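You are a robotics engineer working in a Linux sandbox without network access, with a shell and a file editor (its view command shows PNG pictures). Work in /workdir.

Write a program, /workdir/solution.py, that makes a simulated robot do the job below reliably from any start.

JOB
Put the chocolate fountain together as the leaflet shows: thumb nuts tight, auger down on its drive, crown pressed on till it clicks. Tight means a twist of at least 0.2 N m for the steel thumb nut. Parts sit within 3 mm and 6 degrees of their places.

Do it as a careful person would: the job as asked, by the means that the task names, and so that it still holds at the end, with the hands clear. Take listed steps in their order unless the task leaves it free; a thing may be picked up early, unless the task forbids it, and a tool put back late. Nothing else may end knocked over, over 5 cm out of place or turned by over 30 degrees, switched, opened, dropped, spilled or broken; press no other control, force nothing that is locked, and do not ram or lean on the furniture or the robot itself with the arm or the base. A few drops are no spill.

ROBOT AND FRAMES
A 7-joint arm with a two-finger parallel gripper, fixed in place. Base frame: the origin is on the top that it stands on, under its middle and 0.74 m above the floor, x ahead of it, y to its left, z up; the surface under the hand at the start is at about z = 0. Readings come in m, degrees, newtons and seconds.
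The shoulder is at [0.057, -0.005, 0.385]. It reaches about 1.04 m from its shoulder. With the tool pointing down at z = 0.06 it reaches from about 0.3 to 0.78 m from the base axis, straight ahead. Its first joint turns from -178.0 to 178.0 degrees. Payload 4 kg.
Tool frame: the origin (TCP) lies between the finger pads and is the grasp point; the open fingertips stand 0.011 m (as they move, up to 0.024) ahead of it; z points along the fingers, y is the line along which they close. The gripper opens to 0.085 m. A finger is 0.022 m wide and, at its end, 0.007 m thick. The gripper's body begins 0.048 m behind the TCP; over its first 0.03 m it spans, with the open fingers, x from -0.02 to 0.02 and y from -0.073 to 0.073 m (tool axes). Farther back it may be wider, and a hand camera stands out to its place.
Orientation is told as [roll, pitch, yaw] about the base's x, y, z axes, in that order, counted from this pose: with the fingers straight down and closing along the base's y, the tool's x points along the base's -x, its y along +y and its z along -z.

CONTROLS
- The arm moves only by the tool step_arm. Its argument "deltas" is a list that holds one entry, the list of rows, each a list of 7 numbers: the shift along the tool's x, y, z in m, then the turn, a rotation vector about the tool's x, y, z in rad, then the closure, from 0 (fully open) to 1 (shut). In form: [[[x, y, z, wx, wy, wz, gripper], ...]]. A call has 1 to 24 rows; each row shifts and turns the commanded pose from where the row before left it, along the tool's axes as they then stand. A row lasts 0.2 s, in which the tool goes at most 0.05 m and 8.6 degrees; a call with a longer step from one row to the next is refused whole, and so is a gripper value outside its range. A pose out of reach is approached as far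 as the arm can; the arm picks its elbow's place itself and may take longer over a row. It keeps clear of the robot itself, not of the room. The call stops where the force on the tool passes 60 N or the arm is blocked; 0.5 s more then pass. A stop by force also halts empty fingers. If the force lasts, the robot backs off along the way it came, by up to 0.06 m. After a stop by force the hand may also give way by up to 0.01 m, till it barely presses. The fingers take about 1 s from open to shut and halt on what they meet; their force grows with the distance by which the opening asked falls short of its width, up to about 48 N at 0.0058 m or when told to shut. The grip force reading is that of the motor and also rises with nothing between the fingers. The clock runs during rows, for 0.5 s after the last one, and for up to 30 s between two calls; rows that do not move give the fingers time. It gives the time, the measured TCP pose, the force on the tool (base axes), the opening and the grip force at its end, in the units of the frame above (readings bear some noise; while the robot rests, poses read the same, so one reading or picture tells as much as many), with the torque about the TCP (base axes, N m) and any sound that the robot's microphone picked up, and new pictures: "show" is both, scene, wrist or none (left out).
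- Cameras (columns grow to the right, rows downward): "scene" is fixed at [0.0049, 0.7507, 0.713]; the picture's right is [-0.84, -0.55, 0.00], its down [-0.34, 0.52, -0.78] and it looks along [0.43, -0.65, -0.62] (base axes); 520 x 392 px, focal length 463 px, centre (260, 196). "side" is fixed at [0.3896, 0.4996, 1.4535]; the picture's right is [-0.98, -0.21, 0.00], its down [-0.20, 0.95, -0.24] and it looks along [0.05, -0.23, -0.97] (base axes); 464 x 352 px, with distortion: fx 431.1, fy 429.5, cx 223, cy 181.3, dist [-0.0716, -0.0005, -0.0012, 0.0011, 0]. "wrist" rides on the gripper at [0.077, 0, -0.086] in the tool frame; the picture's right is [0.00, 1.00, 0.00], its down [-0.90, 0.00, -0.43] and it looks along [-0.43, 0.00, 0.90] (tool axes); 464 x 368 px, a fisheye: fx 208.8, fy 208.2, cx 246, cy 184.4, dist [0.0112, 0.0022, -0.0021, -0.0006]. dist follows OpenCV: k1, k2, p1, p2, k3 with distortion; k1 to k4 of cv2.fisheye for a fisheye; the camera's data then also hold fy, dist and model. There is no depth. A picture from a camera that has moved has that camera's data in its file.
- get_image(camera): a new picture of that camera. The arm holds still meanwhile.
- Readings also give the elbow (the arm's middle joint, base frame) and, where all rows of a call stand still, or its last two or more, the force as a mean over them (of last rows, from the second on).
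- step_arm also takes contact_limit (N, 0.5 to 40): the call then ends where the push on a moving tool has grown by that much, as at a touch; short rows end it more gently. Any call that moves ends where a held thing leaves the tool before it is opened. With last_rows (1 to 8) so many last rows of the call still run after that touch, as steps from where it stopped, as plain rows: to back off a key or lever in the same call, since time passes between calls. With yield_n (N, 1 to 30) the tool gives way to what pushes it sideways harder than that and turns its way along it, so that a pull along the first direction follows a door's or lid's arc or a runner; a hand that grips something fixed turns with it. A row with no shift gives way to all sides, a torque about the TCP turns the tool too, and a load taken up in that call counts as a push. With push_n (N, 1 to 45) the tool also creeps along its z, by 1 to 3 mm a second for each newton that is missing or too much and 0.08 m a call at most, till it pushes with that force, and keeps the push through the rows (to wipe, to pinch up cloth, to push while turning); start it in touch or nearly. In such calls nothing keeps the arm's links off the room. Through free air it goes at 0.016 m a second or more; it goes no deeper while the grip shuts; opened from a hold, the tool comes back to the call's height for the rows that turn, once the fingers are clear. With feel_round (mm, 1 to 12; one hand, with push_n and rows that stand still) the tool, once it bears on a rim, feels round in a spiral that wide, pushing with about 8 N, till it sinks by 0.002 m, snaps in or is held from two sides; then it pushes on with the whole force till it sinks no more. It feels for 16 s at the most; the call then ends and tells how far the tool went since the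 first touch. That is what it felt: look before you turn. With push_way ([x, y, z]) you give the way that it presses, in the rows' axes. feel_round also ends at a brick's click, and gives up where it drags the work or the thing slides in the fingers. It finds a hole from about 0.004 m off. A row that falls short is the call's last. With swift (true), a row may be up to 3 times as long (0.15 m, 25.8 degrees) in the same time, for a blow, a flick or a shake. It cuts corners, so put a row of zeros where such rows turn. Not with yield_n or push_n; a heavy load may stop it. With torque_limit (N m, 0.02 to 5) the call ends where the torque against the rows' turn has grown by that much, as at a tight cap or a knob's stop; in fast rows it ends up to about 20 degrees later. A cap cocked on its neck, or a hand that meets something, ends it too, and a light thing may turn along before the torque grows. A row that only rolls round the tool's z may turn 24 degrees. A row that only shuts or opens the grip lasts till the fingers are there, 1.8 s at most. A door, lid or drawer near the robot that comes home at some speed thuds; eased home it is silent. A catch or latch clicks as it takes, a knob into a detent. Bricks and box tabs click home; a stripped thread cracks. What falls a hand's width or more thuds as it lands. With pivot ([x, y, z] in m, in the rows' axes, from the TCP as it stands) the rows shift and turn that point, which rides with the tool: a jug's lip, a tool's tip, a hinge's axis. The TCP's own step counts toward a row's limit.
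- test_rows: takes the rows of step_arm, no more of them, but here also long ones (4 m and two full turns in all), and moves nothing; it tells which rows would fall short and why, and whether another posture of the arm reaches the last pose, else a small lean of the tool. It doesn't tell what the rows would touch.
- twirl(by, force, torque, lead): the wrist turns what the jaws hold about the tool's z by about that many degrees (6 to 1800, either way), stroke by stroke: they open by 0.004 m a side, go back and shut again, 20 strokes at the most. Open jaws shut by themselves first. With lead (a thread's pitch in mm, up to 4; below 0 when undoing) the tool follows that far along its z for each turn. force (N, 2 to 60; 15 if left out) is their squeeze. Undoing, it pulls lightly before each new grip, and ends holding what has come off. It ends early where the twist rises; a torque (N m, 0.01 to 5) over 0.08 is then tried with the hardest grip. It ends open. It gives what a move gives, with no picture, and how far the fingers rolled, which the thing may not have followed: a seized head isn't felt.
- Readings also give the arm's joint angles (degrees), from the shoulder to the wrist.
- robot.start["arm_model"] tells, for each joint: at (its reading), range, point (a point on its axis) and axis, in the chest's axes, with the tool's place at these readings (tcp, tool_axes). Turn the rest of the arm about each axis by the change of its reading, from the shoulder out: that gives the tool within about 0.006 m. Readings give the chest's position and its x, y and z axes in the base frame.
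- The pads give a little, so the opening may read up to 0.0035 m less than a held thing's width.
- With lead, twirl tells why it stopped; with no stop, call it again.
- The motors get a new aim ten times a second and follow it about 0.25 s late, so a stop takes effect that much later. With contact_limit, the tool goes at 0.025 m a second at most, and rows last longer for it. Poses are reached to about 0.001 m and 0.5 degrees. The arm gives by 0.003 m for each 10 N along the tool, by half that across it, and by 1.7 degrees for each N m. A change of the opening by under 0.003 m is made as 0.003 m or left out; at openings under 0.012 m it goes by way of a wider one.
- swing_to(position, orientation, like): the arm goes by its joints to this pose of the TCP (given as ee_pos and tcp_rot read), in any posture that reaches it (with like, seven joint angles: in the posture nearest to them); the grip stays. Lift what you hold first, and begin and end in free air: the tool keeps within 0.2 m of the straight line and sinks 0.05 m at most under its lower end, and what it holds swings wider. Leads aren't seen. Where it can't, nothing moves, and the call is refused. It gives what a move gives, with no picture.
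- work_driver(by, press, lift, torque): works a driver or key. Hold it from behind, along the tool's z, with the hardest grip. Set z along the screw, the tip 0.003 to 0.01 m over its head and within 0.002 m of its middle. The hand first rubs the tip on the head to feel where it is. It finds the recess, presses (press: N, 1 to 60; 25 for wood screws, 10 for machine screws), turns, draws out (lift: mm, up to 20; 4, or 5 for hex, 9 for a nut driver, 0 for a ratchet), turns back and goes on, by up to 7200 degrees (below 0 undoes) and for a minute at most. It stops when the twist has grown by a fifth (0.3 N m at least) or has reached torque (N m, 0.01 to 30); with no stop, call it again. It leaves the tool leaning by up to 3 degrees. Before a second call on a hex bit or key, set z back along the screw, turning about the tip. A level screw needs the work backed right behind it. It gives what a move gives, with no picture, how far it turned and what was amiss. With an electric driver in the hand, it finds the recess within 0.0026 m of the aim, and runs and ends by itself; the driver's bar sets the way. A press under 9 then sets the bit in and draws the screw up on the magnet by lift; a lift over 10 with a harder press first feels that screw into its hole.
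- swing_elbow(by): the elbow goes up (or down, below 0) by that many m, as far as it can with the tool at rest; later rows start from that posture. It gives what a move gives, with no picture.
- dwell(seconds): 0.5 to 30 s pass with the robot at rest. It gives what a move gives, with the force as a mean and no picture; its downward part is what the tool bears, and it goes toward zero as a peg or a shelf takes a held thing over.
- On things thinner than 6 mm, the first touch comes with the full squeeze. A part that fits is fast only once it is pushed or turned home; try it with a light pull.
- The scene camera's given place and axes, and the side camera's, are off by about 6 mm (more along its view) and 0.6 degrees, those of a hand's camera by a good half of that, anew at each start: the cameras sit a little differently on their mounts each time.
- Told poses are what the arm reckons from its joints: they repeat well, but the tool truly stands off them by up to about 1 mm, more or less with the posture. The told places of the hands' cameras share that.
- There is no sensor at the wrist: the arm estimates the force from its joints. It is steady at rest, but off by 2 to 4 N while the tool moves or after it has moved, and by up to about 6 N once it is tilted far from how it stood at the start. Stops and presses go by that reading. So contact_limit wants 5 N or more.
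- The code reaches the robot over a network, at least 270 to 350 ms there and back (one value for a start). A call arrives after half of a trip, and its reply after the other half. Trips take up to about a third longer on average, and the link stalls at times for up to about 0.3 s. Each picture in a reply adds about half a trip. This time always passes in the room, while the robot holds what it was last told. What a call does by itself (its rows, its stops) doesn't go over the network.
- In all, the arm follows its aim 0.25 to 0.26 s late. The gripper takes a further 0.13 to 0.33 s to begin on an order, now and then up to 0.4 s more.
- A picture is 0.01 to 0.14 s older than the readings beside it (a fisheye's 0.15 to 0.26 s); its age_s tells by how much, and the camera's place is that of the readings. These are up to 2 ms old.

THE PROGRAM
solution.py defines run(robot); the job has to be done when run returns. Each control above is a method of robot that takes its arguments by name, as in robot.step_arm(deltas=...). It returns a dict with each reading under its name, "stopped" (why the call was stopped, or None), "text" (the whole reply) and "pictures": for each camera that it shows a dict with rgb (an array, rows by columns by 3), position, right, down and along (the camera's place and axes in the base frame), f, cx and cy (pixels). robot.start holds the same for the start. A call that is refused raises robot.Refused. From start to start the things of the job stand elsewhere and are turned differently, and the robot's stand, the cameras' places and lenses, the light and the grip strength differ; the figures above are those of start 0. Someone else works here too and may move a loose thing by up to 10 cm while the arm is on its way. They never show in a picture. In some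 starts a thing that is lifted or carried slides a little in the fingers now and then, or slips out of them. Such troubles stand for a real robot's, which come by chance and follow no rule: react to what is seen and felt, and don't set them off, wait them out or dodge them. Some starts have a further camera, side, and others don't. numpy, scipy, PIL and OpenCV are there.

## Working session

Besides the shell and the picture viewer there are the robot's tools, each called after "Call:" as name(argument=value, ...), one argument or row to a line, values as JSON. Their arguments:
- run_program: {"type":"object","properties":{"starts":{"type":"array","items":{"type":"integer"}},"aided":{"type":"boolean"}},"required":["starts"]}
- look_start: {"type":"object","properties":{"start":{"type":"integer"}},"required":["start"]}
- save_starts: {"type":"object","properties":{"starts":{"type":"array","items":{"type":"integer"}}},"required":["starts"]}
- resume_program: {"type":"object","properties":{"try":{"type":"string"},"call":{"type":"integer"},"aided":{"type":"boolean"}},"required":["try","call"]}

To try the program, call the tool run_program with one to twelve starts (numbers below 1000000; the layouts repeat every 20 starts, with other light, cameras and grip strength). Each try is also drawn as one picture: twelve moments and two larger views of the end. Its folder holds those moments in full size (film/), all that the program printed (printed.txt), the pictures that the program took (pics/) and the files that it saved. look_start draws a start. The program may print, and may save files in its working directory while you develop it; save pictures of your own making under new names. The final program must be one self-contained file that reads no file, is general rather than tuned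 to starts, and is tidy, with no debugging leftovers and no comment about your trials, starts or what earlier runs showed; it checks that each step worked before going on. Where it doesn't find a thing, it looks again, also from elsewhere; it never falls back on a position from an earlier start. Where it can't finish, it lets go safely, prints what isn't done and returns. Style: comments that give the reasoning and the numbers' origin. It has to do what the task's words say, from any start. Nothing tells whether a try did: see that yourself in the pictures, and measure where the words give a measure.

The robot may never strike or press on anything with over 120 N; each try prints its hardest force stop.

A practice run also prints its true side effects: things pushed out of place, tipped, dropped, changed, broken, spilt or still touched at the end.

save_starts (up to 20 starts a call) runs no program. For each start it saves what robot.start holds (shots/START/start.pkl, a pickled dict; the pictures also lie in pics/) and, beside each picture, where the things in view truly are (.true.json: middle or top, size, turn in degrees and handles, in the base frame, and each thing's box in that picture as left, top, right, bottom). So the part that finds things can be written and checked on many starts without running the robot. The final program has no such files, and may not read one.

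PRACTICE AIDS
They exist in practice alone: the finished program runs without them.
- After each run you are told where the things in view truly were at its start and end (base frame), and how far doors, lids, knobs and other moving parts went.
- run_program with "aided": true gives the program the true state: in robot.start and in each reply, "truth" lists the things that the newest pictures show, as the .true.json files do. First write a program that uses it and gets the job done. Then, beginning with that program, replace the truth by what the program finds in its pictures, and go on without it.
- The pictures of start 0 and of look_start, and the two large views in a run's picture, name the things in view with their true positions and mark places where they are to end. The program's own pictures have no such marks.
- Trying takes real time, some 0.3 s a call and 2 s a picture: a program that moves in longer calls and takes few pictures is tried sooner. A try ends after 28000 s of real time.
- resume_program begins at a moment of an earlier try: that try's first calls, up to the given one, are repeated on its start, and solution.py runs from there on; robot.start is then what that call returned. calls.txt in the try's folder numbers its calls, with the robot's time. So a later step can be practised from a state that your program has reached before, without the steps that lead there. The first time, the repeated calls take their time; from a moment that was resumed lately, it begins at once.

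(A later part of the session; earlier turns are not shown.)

```bash
cd /workdir && cat build.sh && wc -l src/*.py && cat src/a_head.py src/b_kin.py src/c_arm.py
```

```text
#!/bin/sh
# usage: build.sh extra files...   (dev build) ; no args: final build
cd /workdir
cat src/*.py "$@" > solution.py
python3 -m py_compile solution.py
   86 src/a_head.py
  184 src/b_kin.py
  181 src/c_arm.py
  300 src/d_view.py
   96 src/e_parts.py
  278 src/f_bench.py
  277 src/g_hand.py
  330 src/h_job.py
 1732 total
"""Put the chocolate fountain together in the leaflet's order.

Seal on the drive, column on the studs, two thumb nuts, auger, large tier, sleeve, middle
tier, sleeve, small tier, crown.  Every part is found with the hand camera just before it is
gripped and measured again in the hand beside its place.  Lengths are in m, angles in degrees.
"""
import itertools
from collections import namedtuple
from contextlib import suppress
from functools import cached_property, lru_cache

import cv2
import numpy as np
from scipy.ndimage import maximum_filter
from scipy.optimize import least_squares
from scipy.spatial.transform import Rotation

UP = np.array([0.0, 0.0, 1.0])
UPRIGHT = np.eye(3)
BOARD_TOP, TRAY_TOP, BOWL_FLOOR = 0.02, 0.004, 0.06


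class Trouble(Exception):
    """A step did not work; it may be tried again."""


class Lost(Trouble):
    """The part has left the fingers."""


class OutOfReach(Trouble):
    """The arm has stopped short of a pose."""


# ---------------------------------------------------------------------------- geometry

def rot_z(deg):
    c, s = np.cos(np.radians(deg)), np.sin(np.radians(deg))
    return np.array([[c, -s, 0], [s, c, 0], [0, 0, 1]])


def rot_y(deg):
    c, s = np.cos(np.radians(deg)), np.sin(np.radians(deg))
    return np.array([[c, 0, s], [0, 1, 0], [-s, 0, c]])


def rot_of(vector):
    return Rotation.from_rotvec(vector).as_matrix()


def turn_of(matrix):
    return Rotation.from_matrix(matrix).as_rotvec()


def heading(deg):
    return rot_z(deg)[:, 0]


def bearing(v):
    return float(np.degrees(np.arctan2(v[1], v[0])))


def wrap(deg, period=360):
    return (deg + period / 2) % period - period / 2


def at(p, z):
    return np.array([p[0], p[1], z])


def apart(a, b):
    """Level distance of two points."""
    return float(np.hypot(a[0] - b[0], a[1] - b[1]))


FINGERS_DOWN = np.diag([-1.0, 1.0, -1.0])


def hand_axes(side, lean):
    """Tool axes with the camera on the bearing `side` and the jaws closing level.

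    lean > 0 tips the hand toward the camera's side, lean < 0 brings the camera on top.
    """
    return rot_z(side + 180) @ FINGERS_DOWN @ rot_y(-lean)


# ---------------------------------------------------------------------------- the arm's shape

# Shoulder, link lengths and the links' side offsets: arm_model with all joints turned to zero.
SHOULDER = np.array([0.06, 0.0, 0.3848])
UPPER_ARM, FOREARM, WRIST_TO_TCP = 0.4208, 0.3143, 0.3095
JOINT_LOW = np.array([-175, -126, -175, 2, -175, -117, -175])
JOINT_HIGH = np.array([175, 126, 175, 145, 175, 117, 175])
HALF_TURN = np.diag([-1.0, -1.0, 1.0])
CAMERA_IN_HAND = np.array([0.077, 0.0, -0.086])
WIDEST = 0.085


def forward(q):
    """TCP, tool axes, elbow and wrist at the joint angles q."""
    upper = rot_z(q[0]) @ rot_y(q[1])
    rolled = upper @ rot_z(-q[2])
    elbow = SHOULDER + upper @ [0, -0.0118, UPPER_ARM] + rolled @ [0, 0.0128, 0]
    fore = rolled @ rot_y(q[3])
    wrist = elbow + FOREARM * fore[:, 2]
    axes = fore @ rot_z(-q[4]) @ rot_y(q[5]) @ rot_z(-q[6]) @ HALF_TURN
    return wrist + WRIST_TO_TCP * axes[:, 2], axes, elbow, wrist


def inverse(p, axes, swivel, flip):
    """Joint angles for a pose (side offsets neglected), or None if it is out of reach.

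    swivel turns the elbow away from its highest place; flip (+-1) is the wrist bend's sign.
    """
    reach = p - WRIST_TO_TCP * axes[:, 2] - SHOULDER
    d = np.linalg.norm(reach)
    bend = (d * d - UPPER_ARM ** 2 - FOREARM ** 2) / (2 * UPPER_ARM * FOREARM)
    if abs(bend) >= 1:
        return None
    u = reach / d
    top = (UP - u * u[2]) / np.hypot(u[0], u[1])
    across = np.array([u[1], -u[0], 0]) / np.hypot(u[0], u[1])
    out = top * np.cos(np.radians(swivel)) + across * np.sin(np.radians(swivel))
    along = (d * d + UPPER_ARM ** 2 - FOREARM ** 2) / (2 * d)
    elbow = along * u + np.sqrt(UPPER_ARM ** 2 - along ** 2) * out
    sign = 1 if elbow[:2] @ reach[:2] > 0 else -1
    q1, q2 = bearing(sign * elbow), sign * np.degrees(np.arccos(elbow[2] / UPPER_ARM))
    upper = rot_z(q1) @ rot_y(q2)
    q3, q4 = -bearing(upper.T @ (reach - elbow)), np.degrees(np.arccos(bend))
    m = (upper @ rot_z(-q3) @ rot_y(q4)).T @ axes @ HALF_TURN
    q6 = flip * np.degrees(np.arccos(np.clip(m[2, 2], -1, 1)))
    return np.array([q1, q2, q3, q4, -bearing(flip * m[:, 2]), q6,
                     -bearing([-flip * m[2, 0], flip * m[2, 1]])])


def follow(q, p, axes):
    """The joint angles next to q that reach a nearby pose, as the arm's own rows find them."""
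    q = np.array(q, float)
    for _ in range(40):
        p0, axes0 = forward(q)[:2]
        error = np.r_[p - p0, 0.3 * turn_of(axes @ axes0.T)]
        size = np.linalg.norm(error)
        if size < 3e-4:
            return q
        columns = []
        for step in np.eye(7) * 0.01:
            p1, axes1 = forward(q + step)[:2]
            m = axes1 @ axes0.T
            columns.append(np.r_[p1 - p0, 0.3 * m[2, 1], 0.3 * m[0, 2], 0.3 * m[1, 0]] / 0.01)
        jac = np.array(columns).T
        change = jac.T @ np.linalg.solve(jac @ jac.T + 1e-8 * np.eye(6),
                                         error * min(1, 0.03 / size))
        q = np.clip(q + change, JOINT_LOW + 1, JOINT_HIGH - 1)
    return None


def joint_margin(q):
    """Degrees to the nearest joint stop; the elbow, which needs fewer, counts thrice."""
    room = np.minimum(q - JOINT_LOW, JOINT_HIGH - q)
    room[3] = min(3 * (JOINT_HIGH[3] - q[3]), q[3] - 10)
    return room.min()


def fingertip(opening):
    """How far the tips stand ahead of the TCP: 0.011 open, 0.024 shut, on a 0.057 link."""
    return 0.024 - 0.0573 + np.sqrt(0.0573 ** 2 - (opening / 2 - 0.006) ** 2)


def beads(a, b, radius):
    """Balls (x, y, z, radius) that fill the rod from a to b."""
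    count = int(np.linalg.norm(np.subtract(b, a)) / max(radius, 0.006)) + 2
    return np.c_[np.linspace(a, b, count), np.full(count, radius)]


@lru_cache
def hand_balls(opening):
    """The gripper as balls in the tool frame, after its outline in the scene camera."""
    h, t = opening / 2, fingertip(opening)
    rods = []
    for sx, sy in itertools.product((-1, 1), repeat=2):
        for x, (y0, z0), (y1, z1), radius in (
                (0.008, (h + 0.003, t - 0.003), (h + 0.003, t - 0.035), 0.003),   # pad
                (0.004, (h + 0.008, t - 0.012), (h + 0.008, t - 0.040), 0.004),   # its back
                (0.008, (h + 0.007, t - 0.044), (h + 0.027, t - 0.050), 0.006),   # knuckle
                (0.007, (h + 0.027, t - 0.050), (0.064, -0.080), 0.007),          # outer link
                (0.014, (h + 0.007, t - 0.050), (0.013, -0.080), 0.006),          # inner link
                (0.011, (0.0, -0.054), (0.015, -0.054), 0.006),                   # palm
                (0.011, (0.015, -0.054), (0.038, -0.088), 0.006)):
            rods.append(beads((sx * x, sy * y0, z0), (sx * x, sy * y1, z1), radius))
    for y in (-0.014, 0, 0.014):                                  # the box opposite the camera
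        rods.append(beads((-0.054, y, -0.090), (-0.054, y, -0.122), 0.004))
        rods.append(beads((-0.054, y, -0.090), (-0.036, y, -0.090), 0.004))
    rods.append([[*(0.028 * heading(a) - 0.114 * UP), 0.01] for a in range(0, 360, 30)])
    rods.append(beads((0, 0, -0.135), (0, 0, -0.21), 0.040))      # body
    rods.append(beads((0, 0, -0.24), (0, 0, -0.31), 0.050))       # wrist
    rods.append(beads((0.04, 0, -0.128), (0.07, 0, -0.11), 0.008))
    rods.append([[0.084, 0, -0.103, 0.021]])                      # hand camera
    rods.append(beads((0.064, -0.03, -0.16), (0.064, 0.03, -0.16), 0.022))
    return np.vstack(rods)


def placed(balls, p, axes):
    return np.c_[p + balls[:, :3] @ axes.T, balls[:, 3]]


def raised(pose, by):
    return pose[0] + by * UP, pose[1]


def ways_up(q, pose):
    """The joint angles at heights straight above a pose, as far up as the arm can follow."""
    found = {}
    for height in (0, 0.03, 0.06, 0.1, 0.15, 0.21, 0.28):
        q = follow(q, *raised(pose, height))
        if q is None:
            break
        found[height] = q
    return found


def link_balls(q):
    _, _, elbow, wrist = forward(q)
    return np.vstack([beads((SHOULDER + elbow) / 2, elbow, 0.055), beads(elbow, wrist, 0.05)])


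class Room:
    """What the arm must keep clear of: upright rings, the table, the wall and the leaflet."""

    def __init__(self):
        # A ring is (x, y, inner radius, outer radius, bottom, top).  The robot's stand is a
        # plate 0.22 x 0.35 with a pole on one corner, and the arm's own foot.  The pole counts
        # twice as thick as it is, since swing_to keeps the links that far from it.
        self.rings = {'stand': [(0.01, y, 0, 0.115, 0, 0.105) for y in (-0.04, 0.03, 0.1)]
                      + [(0.09, y, 0, 0.04, 0, 0.105) for y in (-0.11, -0.04, 0.04, 0.11, 0.18)]
                      + [(-0.06, 0.17, 0, 0.068, 0, 2.0), (0.06, 0, 0, 0.06, 0, 0.44)]}
        self.blocks = {}    # convex bodies: rows (normal, offset), the normals pointing out

    def clearance(self, balls, skip=()):
        p, radius = balls[:, :3], balls[:, 3]
        rings = np.array([r for name, own in self.rings.items() if name not in skip for r in own])
        rho = np.hypot(p[:, :1] - rings[:, 0], p[:, 1:2] - rings[:, 1])
        level = np.maximum(np.maximum(rings[:, 2] - rho, rho - rings[:, 3]), 0)
        upright = np.maximum(np.maximum(rings[:, 4] - p[:, 2:], p[:, 2:] - rings[:, 5]), 0)
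        gap = np.hypot(level, upright).min(axis=1)
        if 'table' not in skip:
            gap = np.minimum(gap, p[:, 2])
        for name, faces in self.blocks.items():
            if name not in skip:
                gap = np.minimum(gap, (p @ faces[:, :3].T - faces[:, 3]).max(axis=1))
        return float((gap - radius).min())

    def postures(self, poses):
        """(cost, joint angles per pose) for every posture that follows the poses freely."""
        found = []
        for swivel, flip in itertools.product((0, 15, -15, 30, -30), (1, -1)):
            qs = [inverse(p, axes, swivel, flip) for p, axes in poses]
            if any(q is None for q in qs):
                break
            margin = min(joint_margin(q) for q in qs)
            jump = max([np.abs(a - b).max() for a, b in zip(qs, qs[1:])], default=0)
            if margin < 7 or jump > 75:
                continue
            if min(self.clearance(link_balls(q)) for q in (qs[0], qs[-1])) < 0.03:
                continue
            # A nearly straight wrist makes small turns of the tool into large ones of joints.
            straight = max(0, 20 - min(abs(q[5]) for q in qs))
            found.append((0.6 * abs(swivel) + 2 * max(0, 30 - margin) + 3 * straight, qs))
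        return found


# ---------------------------------------------------------------------------- moving

# Limits in N for a light touch and for a long slide: the force reading is off by 2 to 4 N while
# the arm moves, and by up to 6 N over a long way.
TOUCH, SLIDE = 7, 12

Way = namedtuple('Way', 'cost q poses extra')


def travel_cost(q_from, q_to):
    change = np.abs(q_to - q_from)
    return 0.3 * change.max() + 0.08 * change.sum()


class Arm:
    """The robot's controls, with the commanded pose kept track of."""

    def __init__(self, robot, room):
        self.robot, self.room = robot, room
        self.snapped = False        # whether a snap has been heard
        self.read(robot.start)
        self.aim = (self.p, self.axes)
        self.opening = WIDEST       # as asked of the jaws
        self.load = None            # balls of the held part, in the tool frame

    def read(self, reply):
        self.reply = reply
        self.p = np.array(reply['ee_pos'])
        self.axes = (Rotation.from_euler('xyz', reply['tcp_rot'], degrees=True).as_matrix()
                     @ FINGERS_DOWN)
        self.q = np.array(reply['joint angles'])
        self.gap = reply['finger_gap']
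        self.force, self.torque = np.array(reply['ft_force']), np.array(reply['ft_torque'])
        self.snapped |= 'heard: snap' in reply['text']
        return reply['stopped']

    def judge(self, stopped, expected=False):
        """Turn a stop that was not asked for into an exception."""
        if stopped and 'left the tool' in stopped:
            raise Lost('the part slipped out of the fingers')
        if stopped and not expected:
            raise Trouble(stopped)

    def rows(self, poses, step, turn):
        """Rows through the poses, and the aim after each row.

        The robot takes rows to four decimals, so each row makes up for the rounding before it.
        A pose may carry a new opening as its third entry.
        """
        p, axes = self.aim
        rows, aims = [], []
        for goal, goal_axes, *opening in poses:
            self.opening = opening[0] if opening else self.opening
            closure = round(float(np.clip(1 - self.opening / WIDEST, 0, 1)), 4)
            p0, axes0, spin = p, axes, turn_of(axes.T @ goal_axes)
            count = int(max(np.linalg.norm(goal - p) / step,
                            np.degrees(np.linalg.norm(spin)) / turn)) + 1
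            for share in np.arange(1, count + 1) / count:
                shift = np.round(axes.T @ (p0 + share * (goal - p0) - p), 4)
                twist = np.round(turn_of(axes.T @ axes0 @ rot_of(share * spin)), 4)
                if opening and np.abs(shift).max() <= 1e-4 and np.abs(twist).max() <= 2e-4:
                    shift, twist = np.zeros(3), np.zeros(3)     # a still row waits for the jaws
                p, axes = p + axes @ shift, axes @ rot_of(twist)
                rows.append([*map(float, shift), *map(float, twist), closure])
                aims.append((p, axes))
        return rows, aims

    def move(self, *poses, step=0.035, turn=8.4, **options):
        """Go through the poses in straight lines; true if a limit that was asked for ended it."""
        rows, aims = self.rows(poses, step, turn)
        for first in range(0, len(rows), 24):
            start = self.aim[0]
            stopped = self.read(self.robot.step_arm(deltas=[rows[first:first + 24]], **options))
            self.aim = aims[first:first + 24][-1]
            if stopped and "row's line" in stopped and 'contact_limit' in options:
                way = (self.aim[0] - start) / np.linalg.norm(self.aim[0] - start)
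                self.aim = (start + way * (way @ (self.p - start)), self.aim[1])
            elif stopped or 'push_n' in options:
                self.aim = (self.p, self.axes)
            if stopped and 'left the tool' in stopped and self.load is None:
                # Nothing was carried: the fingers have only come off something.
                return self.move(poses[-1], step=step, turn=turn, **options)
            if stopped:
                self.judge(stopped, expected='asked' in stopped or 'push_n' in options)
                return True
            if 'out of reach' in self.reply['text'] and np.abs(self.p - self.aim[0]).max() > 0.003:
                self.aim = (self.p, self.axes)
                raise OutOfReach('the arm does not reach that far')
        return False

    def press(self, force):
        """Push straight down with a force for a second and a half."""
        self.move(*[(*self.aim, self.opening)] * 8, push_n=force,
                  push_way=(-UP @ self.aim[1]).tolist())

    def touch_down(self, pose):
        """Sink till something is met, which should be at about this pose."""
        self.move(raised(pose, 0.022), step=0.005, contact_limit=SLIDE)
        self.move(raised(pose, -0.005), step=0.002, contact_limit=TOUCH)

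    def shift(self, by, **options):
        return self.move((self.aim[0] + by, self.aim[1]), **options)

    def jaws(self, opening):
        self.move((*self.aim, opening))

    def rest(self, seconds=0.5):
        self.judge(self.read(self.robot.dwell(seconds=seconds)))

    def balls(self):
        hand = hand_balls(min(self.gap, WIDEST))
        return hand if self.load is None else np.vstack([hand, self.load])

    def swing(self, q, pose=None):
        """Go by the joints to q, halving the way where swing_to finds it too crooked."""
        p, axes = pose or forward(q)[:2]
        orientation = Rotation.from_matrix(axes @ FINGERS_DOWN).as_euler('xyz', degrees=True)
        way = np.array([forward(s)[0] for s in np.linspace(self.q, q, 9)])
        crooked = (np.linalg.norm(way - np.linspace(way[0], way[-1], 9), axis=1).max() > 0.14
                   or way[:, 2].min() < min(way[0, 2], way[-1, 2]) - 0.035)
        if not crooked:
            try:
                stopped = self.read(self.robot.swing_to(
                    position=p.tolist(), orientation=orientation.tolist(), like=q.tolist()))
            except self.robot.Refused:
                if np.abs(q - self.q).max() < 20:   # plain rows pick the elbow's place freely
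                    self.move((p, axes))
                    return
            else:
                self.aim = (self.p, self.axes) if stopped else (p, axes)
                self.judge(stopped)
                return
        self.swing((self.q + q) / 2)
        self.swing(q, pose)

    def way_is_free(self, q_from, q_to, margin):
        balls = self.balls()
        # Links that are near the pole already may stay as near.
        own = min(margin, self.room.clearance(link_balls(q_from)) - 0.003)
        return all(self.room.clearance(placed(balls, *forward(q)[:2])) > margin
                   and self.room.clearance(link_balls(q)) > own
                   for q in np.linspace(q_from, q_to, int(np.abs(q_to - q_from).sum() / 8) + 3))

    def travel(self, pose, q):
        """Go to a pose in the posture q: up as far as the way needs, across, and down.

        Returns false, and stays, if there is no free way.
        """
        starts, ends = ways_up(self.q, self.aim), ways_up(q, pose)
        # The margin covers what is not known exactly: places of things, and the swing's path.
        for margin in (0.025, 0.012):
            for a, b in sorted(itertools.product(starts, ends), key=lambda h: max(h) + sum(h)):
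                if self.way_is_free(starts[a], ends[b], margin):
                    if a:
                        self.shift(a * UP)
                    self.swing(ends[b], raised(pose, b))
                    if b:
                        self.move(pose)
                    return True
        return False

    def ranked(self, options, q_from):
        """Options (cost, poses, anything) in each posture that follows them, the cheapest first."""
        waiting = []
        for own, poses, extra in sorted(options, key=lambda option: option[0]):
            while waiting and waiting[0].cost <= own:
                yield waiting.pop(0)
            if np.isfinite(own):
                waiting += [Way(own + cost + travel_cost(q_from, qs[0]), qs[0], poses, extra)
                            for cost, qs in self.room.postures(poses)]
                waiting.sort(key=lambda way: way.cost)
        yield from waiting

    def go_to_best(self, options):
        """Travel to the first pose of the cheapest option that there is a free way to."""
        for way in itertools.islice(self.ranked(options, self.q), 40):
            if self.travel(way.poses[0], way.q):
                return way
        raise Trouble('the arm finds no way there')
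```

```bash
cd /workdir && cat src/d_view.py src/e_parts.py
```

```text
# ---------------------------------------------------------------------------- pictures

def blurred(image, sigma):
    return cv2.GaussianBlur(image, (0, 0), sigma)


def sample(image, uv):
    """The image's values at a two-dimensional array of pixel places."""
    return cv2.remap(image, uv.astype(np.float32), None, cv2.INTER_LINEAR)


def edge_tensor(image, sigma, reach, floor):
    """Per pixel the products of the slopes (xx, xy, yy), summed over the colours.

    They are scaled by the strongest edge within `reach` pixels, so that a faint edge on dull
    steel counts nearly as much as a glint.  `floor` is the slope of the picture's grain.
    """
    smooth = blurred(image, sigma)
    gx, gy = (cv2.Sobel(smooth, cv2.CV_32F, *order, scale=1 / 8) for order in ((1, 0), (0, 1)))
    tensor = np.dstack([(a * b).mean(axis=2) for a, b in ((gx, gx), (gx, gy), (gy, gy))])
    strongest = cv2.dilate(tensor[..., 0] + tensor[..., 2], np.ones((2 * reach + 1,) * 2))
    return tensor / (blurred(strongest, reach / 2) + floor ** 2)[..., None]


class View:
    """A picture of the hand camera, and where it was taken from."""

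    def __init__(self, picture, p, axes, opening, mount):
        self.rgb = picture['rgb'].astype(np.float32)
        self.told = (np.array(picture['position']),
                     np.array([picture[name] for name in ('right', 'down', 'along')]))
        self.focal = np.array([picture['f'], picture['fy']])
        self.centre = np.array([picture['cx'], picture['cy']])
        self.lens = [*picture['dist'][::-1], 1]
        self.hand = placed(hand_balls(opening), p, axes)
        self.hand = self.hand[(self.hand[:, :3] - p) @ axes[:, 2] > -0.085]
        self.tensors = {}
        self.set_mount(mount)

    def set_mount(self, mount):
        """mount: how the camera's true place and turn differ from the told ones, in its axes."""
        position, basis = self.told
        self.origin, self.basis = position + mount[:3] @ basis, rot_of(mount[3:]).T @ basis

    def pixels(self, points):
        own = (points - self.origin) @ self.basis.T
        off = np.hypot(own[..., 0], own[..., 1]) + 1e-12
        angle = np.arctan2(off, own[..., 2])
        scale = angle * np.polyval(self.lens, angle * angle) / off
        return own[..., :2] * scale[..., None] * self.focal + self.centre

    def sights(self, uv):
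        """The lines of sight through pixels."""
        flat = (uv - self.centre) / self.focal
        bent = np.linalg.norm(flat, axis=-1, keepdims=True) + 1e-12
        angle = bent / np.polyval(self.lens, bent * bent)
        angle = bent / np.polyval(self.lens, angle * angle)
        return np.concatenate([flat / bent * np.sin(angle), np.cos(angle)], -1) @ self.basis

    @cached_property
    def in_lens(self):
        """1 inside the fisheye's image circle, which ends 63 degrees off its axis."""
        mask = np.zeros(self.rgb.shape[:2], np.float32)
        cv2.circle(mask, tuple(map(int, self.centre)), int(1.1 * self.focal[0]), 1, -1)
        mask[:2], mask[-2:], mask[:, :2], mask[:, -2:] = 0, 0, 0, 0
        return mask

    @cached_property
    def open_view(self):
        """1 where the picture shows the room and not the hand."""
        mask = self.in_lens.copy()
        for ball, uv in zip(self.hand, self.pixels(self.hand[:, :3])):
            size = self.focal[0] * (ball[3] + 0.002) / np.linalg.norm(ball[:3] - self.origin)
            cv2.circle(mask, tuple(map(int, uv)), int(size) + 1, 0, -1)
        return mask

    def edges(self, blur):
        """The edge tensor at twice the picture's size, so that it can be read between pixels.

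        With a blur (pixels) it serves a search in steps, and the hand's own edges are left out.
        """
        if blur not in self.tensors:
            large = cv2.resize(self.rgb, None, fx=2, fy=2, interpolation=cv2.INTER_CUBIC)
            tensor = edge_tensor(large, 1.4 if blur else 1.0, 3, 1.5)
            if blur:
                room = cv2.resize(self.open_view, None, fx=2, fy=2)
                tensor = blurred(tensor * room[..., None], 2 * blur)
            self.tensors[blur] = tensor
        return self.tensors[blur]

    def shows(self, points):
        """For each point whether it is in the picture and not behind the hand."""
        sight = points - self.origin
        far = np.linalg.norm(sight, axis=1, keepdims=True)
        offsets = self.hand[:, :3] - self.origin
        along = np.minimum(sight / far @ offsets.T, far)
        miss = (offsets ** 2).sum(axis=1) - 2 * along * (sight / far @ offsets.T) + along ** 2
        hidden = (miss < (self.hand[:, 3] + 0.0005) ** 2).any(axis=1)
        return (sample(self.in_lens, self.pixels(points)[None])[0] > 0.9) & ~hidden

    def hues(self, grid):
        """The shares of red, green and blue at a two-dimensional array of points."""
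        rgb = sample(self.rgb, self.pixels(grid)) + 10      # so that black comes out grey
        return rgb / rgb.sum(axis=-1, keepdims=True)

    def edge_match(self, points, tangents, blur=0):
        """0 to 1 for each point of a drawn edge: how well the picture has an edge along it."""
        uv = self.pixels(points)
        way = self.pixels(points + 1e-4 * tangents) - uv
        x, y = way[..., 0], way[..., 1]
        t = sample(self.edges(blur), 2 * uv + 0.5)
        across = (t[..., 0] * y * y - 2 * t[..., 1] * x * y + t[..., 2] * x * x) / (x * x + y * y)
        # An edge that crosses the drawn one speaks against it.
        return np.maximum(2 * across - t[..., 0] - t[..., 2], -0.1)


# ---------------------------------------------------------------------------- fitting shapes

Pose = namedtuple('Pose', 'foot axes score')


def circle(radius, z, x=0.0):
    """A level circle as rows (point, tangent)."""
    a = np.linspace(0, 2 * np.pi, int(np.clip(2600 * radius, 20, 90)), endpoint=False)
    c, s = np.cos(a), np.sin(a)
    return np.c_[x + radius * c, radius * s, z + 0 * a, -s, c, 0 * a]


def line(a, b):
    way = np.subtract(b, a)
    count = min(int(np.linalg.norm(way) / 0.002) + 2, 24)
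    return np.c_[np.linspace(a, b, count), np.tile(way / np.linalg.norm(way), (count, 1))]


class Shape:
    """The edges that a thing shows, about the middle of its foot.  Sizes are given in mm.

    circles: (radius, z) or (radius, z, x).  rods, of which the two flanks show: (radius, bottom,
    top, x).  body, which hides edges and is in the arm's way: rings (inner, outer, bottom, top).
    """

    def __init__(self, circles, body=(), rods=(), lines=()):
        self.body, self.rods = np.array(body) / 1000, np.array(rods) / 1000
        self.edges = np.vstack([circle(*np.divide(c, 1000)) for c in circles]
                               + [line(*ends) for ends in np.array(lines) / 1000])
        self.radius = max([ring[1] for ring in self.body], default=0)
        self.height = self.edges[:, 2].max()

    def wire(self, eye):
        """The edges in sight from a point of the thing's own frame."""
        wire = [self.edges]
        for radius, bottom, top, x in self.rods:
            to_eye = eye - [x, 0, 0]
            off = np.degrees(np.arccos(radius / max(np.hypot(*to_eye[:2]), radius)))
            for side in (off, -off) if off else ():
                flank = [x, 0, 0] + radius * heading(bearing(to_eye) + side)
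                wire.append(line(at(flank, bottom), at(flank, top)))
        wire = np.vstack(wire)
        sight = eye - wire[:, :3]
        sight /= np.linalg.norm(sight, axis=1, keepdims=True)
        way = wire[:, None, :3] + np.geomspace(0.001, 0.2, 40)[:, None] * sight[:, None]
        rho, z = np.hypot(way[..., 0], way[..., 1]), way[..., 2]
        hidden = np.zeros(rho.shape, bool)
        for inner, outer, bottom, top in self.body:
            hidden |= (rho > inner + 1e-4) & (rho < outer - 1e-4) & (z > bottom) & (z < top)
        hidden[0] = False       # never none at all
        return wire[~hidden.any(axis=1)]


def fit(views, shape, foot, axes, spread):
    """The pose near the given one that lays a shape's edges best on those in the pictures.

    spread: how far off it may be, along its own x, y, z in mm and about them in degrees.
    The score runs from 0 to 1; it is lowered where little of the thing is in sight.
    """
    wires = [shape.wire((view.origin - foot) @ axes) for view in views]
    seen = [wire[view.shows(foot + wire[:, :3] @ axes.T)] for view, wire in zip(views, wires)]
    if not any(map(len, seen)):
        return Pose(foot, axes, 0.0)
    count = max(sum(map(len, seen)), 0.6 * max(map(len, wires)))
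    spread = np.r_[np.divide(spread[:3], 1000), np.radians(spread[3:])]
    middle = np.vstack(seen)[:, :3].mean(axis=0) * UP      # turns about it shift the edges least

    def poses(changes):
        turned = axes @ rot_of(changes[:, 3:])
        return foot + (changes[:, :3] + middle) @ axes.T - turned @ middle, turned

    def scores(changes):
        feet, turned = poses(changes)
        turned = turned.transpose(0, 2, 1)
        return sum(view.edge_match(feet[:, None] + own[:, :3] @ turned, own[:, 3:] @ turned).sum(1)
                   for view, own in zip(views, seen) if len(own)) / count

    # A cloud of poses is drawn together round its best ones; unlike a descent it gets past the
    # side peaks that the reflections in the steel make.
    rng = np.random.default_rng(0)
    cloud = rng.normal(size=(900, 6))
    for shrink in 0.3 * 0.68 ** np.arange(10):
        value = scores(cloud * spread) - 0.004 * (cloud[:, spread > 0] ** 2).sum(axis=1)
        best = cloud[np.argsort(-value)[:16]]
        parent, other, one, two = rng.integers(16, size=(4, 240))
        cloud = np.vstack([best, best[np.minimum(parent, other)] + 0.4 * (best[one] - best[two])
                           + shrink * rng.normal(size=(240, 6))])
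    feet, turned = poses(best[:1] * spread)
    return Pose(feet[0], turned[0], float(scores(best[:1] * spread)[0]))


def rough_scores(views, shape, feet, axes, coarse=1):
    """Scores of a shape at many places close to each other; what is out of sight counts 0."""
    total = np.zeros(len(feet))
    for view in views:
        wire = shape.wire((view.origin - feet.mean(axis=0)) @ axes)
        wire = wire[::len(wire) // 70 + 1]
        total += view.edge_match(feet[:, None] + wire[:, :3] @ axes.T, wire[:, 3:] @ axes.T,
                                 blur=0.6 * coarse).mean(axis=1)
    return total


def level_grid(centre, reach, step, z):
    ticks = np.arange(-reach, reach, step)
    return np.dstack(np.meshgrid(centre[0] + ticks, centre[1] + ticks, z, indexing='ij'))


def search(views, shape, centre, reach, floor, tilt):
    """Likely poses of a round shape that stands or lies at a tilt, the best first.

    floor gives for level places the height of its foot, or nan where it cannot be.
    """
    # Steps of 1.5 pixels; a long shape that lies needs many headings and gets by with 3 pixels.
    coarse = 2 if tilt and shape.height > 0.1 else 1
    step = 0.007 * coarse * min(np.linalg.norm(view.origin - centre) for view in views)
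    grid = level_grid(centre, reach, step, 0.0)
    grid[..., 2] = floor(grid[..., :2])
    found = []
    for yaw in range(0, 360, 15 if coarse == 1 else 5) if tilt % 180 else (0,):
        axes = rot_z(yaw) @ rot_of([np.radians(tilt), 0, 0])
        feet, scores = grid - at(axes[:, 2], 0) * shape.height / 2, np.zeros(grid.shape[:2])
        for i, j in itertools.product(range(0, len(grid), 24), repeat=2):
            tile, free = feet[i:i + 24, j:j + 24], np.isfinite(grid[i:i + 24, j:j + 24, 2])
            if free.any():
                scores[i:i + 24, j:j + 24][free] = rough_scores(views, shape, tile[free], axes,
                                                                coarse)
        peaks = (scores == maximum_filter(scores, 7)) & (scores > 0.4 * scores.max())
        found += [Pose(foot, axes, score) for foot, score in zip(feet[peaks], scores[peaks])]
    return sorted(found, key=lambda pose: -pose.score)


def odd_spots(views, grid, radius):
    """For a grid of 2 mm, how much each place is unlike the ground all round it, in every view.

    From afar, a small part that has fallen over is just such a spot.
    """
    size, spots = int(radius / 0.002) + 4, []
    ring = cv2.circle(np.zeros((2 * size + 1,) * 2, np.uint8), (size, size), size, 1)
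    for view in views:
        uv = view.pixels(grid)
        plan = blurred(np.dstack([np.log(sample(view.rgb, uv).mean(axis=2) + 20),
                                  8 * view.hues(grid)]), 1.2)       # hues differ far less
        unlike = plan - np.clip(plan, cv2.erode(plan, ring), cv2.dilate(plan, ring))
        unlike = np.linalg.norm(unlike, axis=2) * (sample(view.open_view, uv) > 0.9)
        spots.append(blurred(unlike, 0.25 * size))      # glints lie differently in each view
    return np.min(spots, axis=0)


def best_turn(views, shape, foot):
    """The axes at which a shape that is the same after half a turn fits best."""
    return max((rot_z(yaw) for yaw in range(0, 180, 2)),
               key=lambda axes: rough_scores(views, shape, foot[None], axes)[0])


def green_board(view):
    """Middle, axes and half sizes of the green board that the small parts lie on, or None."""
    grid = level_grid(view.origin, 0.7, 0.004, BOARD_TOP)
    # Green makes up 0.38 of the board's colour, and no more than 0.34 of anything near it.
    green = (view.hues(grid)[..., 1] > 0.358) & (sample(view.open_view, view.pixels(grid)) > 0.9)
    green = cv2.morphologyEx(green.astype(np.uint8), cv2.MORPH_OPEN, np.ones((3, 3)))
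    count, labels, stats, _ = cv2.connectedComponentsWithStats(green)
    if count < 2 or stats[1:, cv2.CC_STAT_AREA].max() * 0.004 ** 2 < 0.03:
        return None
    inside = grid[labels == 1 + stats[1:, cv2.CC_STAT_AREA].argmax()]
    middle, sizes, yaw = cv2.minAreaRect(inside[:, :2].astype(np.float32))
    return at(middle, BOARD_TOP), rot_z(yaw), np.array(sizes) / 2


def printed_points(first, second):
    """Places of the corners of print and the like, from two pictures taken a few cm apart."""
    greys = [cv2.cvtColor(v.rgb, cv2.COLOR_RGB2GRAY).astype(np.uint8) for v in (first, second)]
    room = cv2.erode(first.open_view, np.ones((13, 13))).astype(np.uint8)
    here = cv2.goodFeaturesToTrack(greys[0], 1500, 0.004, 4, mask=room)
    there = cv2.calcOpticalFlowPyrLK(*greys, here, None, winSize=(13, 13))[0]
    back = cv2.calcOpticalFlowPyrLK(*greys[::-1], there, None, winSize=(13, 13))[0]
    same = np.linalg.norm(back - here, axis=2)[:, 0] < 0.5
    a, b = first.sights(here[same, 0]), second.sights(there[same, 0])
    across = np.cross(a, b)
    far = ((np.cross(second.origin - first.origin, b) * across).sum(axis=1)
           / ((across ** 2).sum(axis=1) + 1e-12))
    points = first.origin + far[:, None] * a
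    return points[np.linalg.norm(second.pixels(points) - there[same, 0], axis=1) < 0.7]


# ---------------------------------------------------------------------------- the fountain

STUD = 52       # mm from the bowl's middle to each stud, and from the column's to each hole


def tier_shape(rim):
    return Shape([(19.8, 42), (22.4, 42), (19.8, 24.5), (rim - 0.5, 3)],
                 [(19.8, 22.4, 24.5, 42), (20, rim / 2 + 12, 0, 22), (20, rim - 4, 0, 8),
                  (20, rim, 0, 3)])


COLUMN_FOOT = [((a * x0, y0, 3), (a * x1, y1, 3)) for a in (1, -1)
               for x0, y0, x1, y1 in ((24, 12, 64, 12), (24, -12, 64, -12), (66, -10, 66, 10))]
SHAPES = {
    'bowl': Shape([(104, 93.5), (98.8, 92), (89.5, 67)], [(98.8, 104, 0, 92)]),
    'studs': Shape([(r, z, x) for r, z in ((7.5, 72), (3, 93)) for x in (STUD, -STUD)],
                   rods=[(*rod, x) for rod in ((7.5, 60, 72), (3, 74, 93)) for x in (STUD, -STUD)]),
    'seal': Shape([(12.8, 8), (6.5, 7.5), (12.8, 0), (6.5, 0)], [(6.5, 12.8, 0, 7.5)]),
    'column': Shape([(17.3, 170), (19, 170), (4, 3, STUD), (4, 3, -STUD)],
                    [(17.3, 19, 0, 170), (0, 23, 42, 47)], [(19, 55, 165, 0)], COLUMN_FOOT),
    'tube': Shape([(17.3, 170), (19, 170)], [(17.3, 19, 0, 170)], [(19, 55, 165, 0)]),
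    # Seen from above, a lying column shows its flanks best, and its foot only edge-on.
    'lying column': Shape([(19, 170), (23, 45)], [(0, 19, 0, 170)],
                          [(19, z, z + 36, 0) for z in (5, 55, 93, 131)], COLUMN_FOOT[::3]),
    'nut': Shape([(13.2, 15), (4.3, 15), (13.2, 5), (7.8, 0), (4.3, 0)],
                 [(4.3, 13.2, 5, 15), (4.3, 7.8, 0, 5)], [(13.2, 6, 14, 0), (7.8, 1, 4, 0)]),
    'auger': Shape([(6, 200), (14.3, 33)], [(0, 13.8, 33, 160), (0, 6, 0, 200)],
                   [(6, 170, 200, 0), (14, 36, 150, 0)]),
    'tip': Shape([(6, 200)], [(0, 6, 0, 200)], [(6, 178, 200, 0)]),
    'large': tier_shape(70),
    'middle': tier_shape(56),
    'small': tier_shape(43.5),
    'sleeve': Shape([(23, 23), (19.8, 23), (22.8, 0), (19.8, 0)], [(19.8, 22.8, 0, 23)]),
    'crown': Shape([(28.5, 28), (27, 28), (21, 13), (12, 12.5)], [(27, 28.5, 20, 28),
                                                                  (19, 22, 0, 12)]),
}
SMALL_PARTS = ('seal', 'sleeve 1', 'sleeve 2', 'column', 'auger', 'crown', 'nut 1', 'nut 2')
TIERS = ('large', 'middle', 'small')
# How a part may rest once it has fallen over: its tilt, and the height of its foot over the ground.
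FALLEN = {'column': {91.8: 0.0244}, 'auger': {90: 0.014}, 'sleeve': {90: 0.0228},
          'nut': {90: 0.0128, 180: 0.015}}
# Scores above which a search takes a thing as found; shiny steel scores lower than dull faces.
SURE = {'bowl': 0.28, 'seal': 0.38, 'column': 0.26, 'nut': 0.42, 'auger': 0.26, 'large': 0.28,
        'middle': 0.28, 'small': 0.26, 'sleeve': 0.32, 'crown': 0.26}


def kind(name):
    return name.split()[0]


def stands(pose):
    return pose.axes[2, 2] > 0.7


def lies(pose):
    return abs(pose.axes[2, 2]) < 0.7


def sure(name, pose):
    """The score that a part reaches at least; a fallen nut mirrors the ground, which hides edges."""
    return SURE[kind(name)] * (0.55 if kind(name) == 'nut' and not stands(pose) else 1)


def middle_of(name, pose):
    return pose.foot + SHAPES[kind(name)].height / 2 * pose.axes[:, 2]


def leeway(name, pose, mm):
    """The spread for the fit of a resting part whose place may be off by some mm."""
    spin = min(mm, 2) * (name == 'column')          # the rest are round
    if not lies(pose):
        return mm, mm, 0, 0, 0, spin
    swerve = mm if SHAPES[kind(name)].height > 0.1 else 3 * mm
    return mm, 0.2 * mm, 1.5 * mm, 0.15 * mm, swerve, 3 * spin


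def body_balls(name):
    """A part as balls about its foot."""
    rods = []
    for inner, outer, bottom, top in SHAPES[kind(name)].body:
        radius = min((outer - inner) / 2 + 0.002, 0.012)
        inset = min(radius, (top - bottom) / 2)
        rods += [beads(at((outer - radius) * heading(a), bottom + inset),
                       at((outer - radius) * heading(a), top - inset), max(radius, 0.005))
                 for a in range(0, 360, 45)]
    if name == 'column':
        rods.append(beads((-0.058, 0, 0.006), (0.058, 0, 0.006), 0.012))
    return np.vstack(rods)


def is_red(views, pose):
    """Whether there is red where the seal's top face would be: red's share is 0.5 there."""
    ring = pose.foot + circle(0.0097, 0.008)[None, :, :3] @ pose.axes.T
    return max(np.median(view.hues(ring)[..., 0]) for view in views) > 0.44
```

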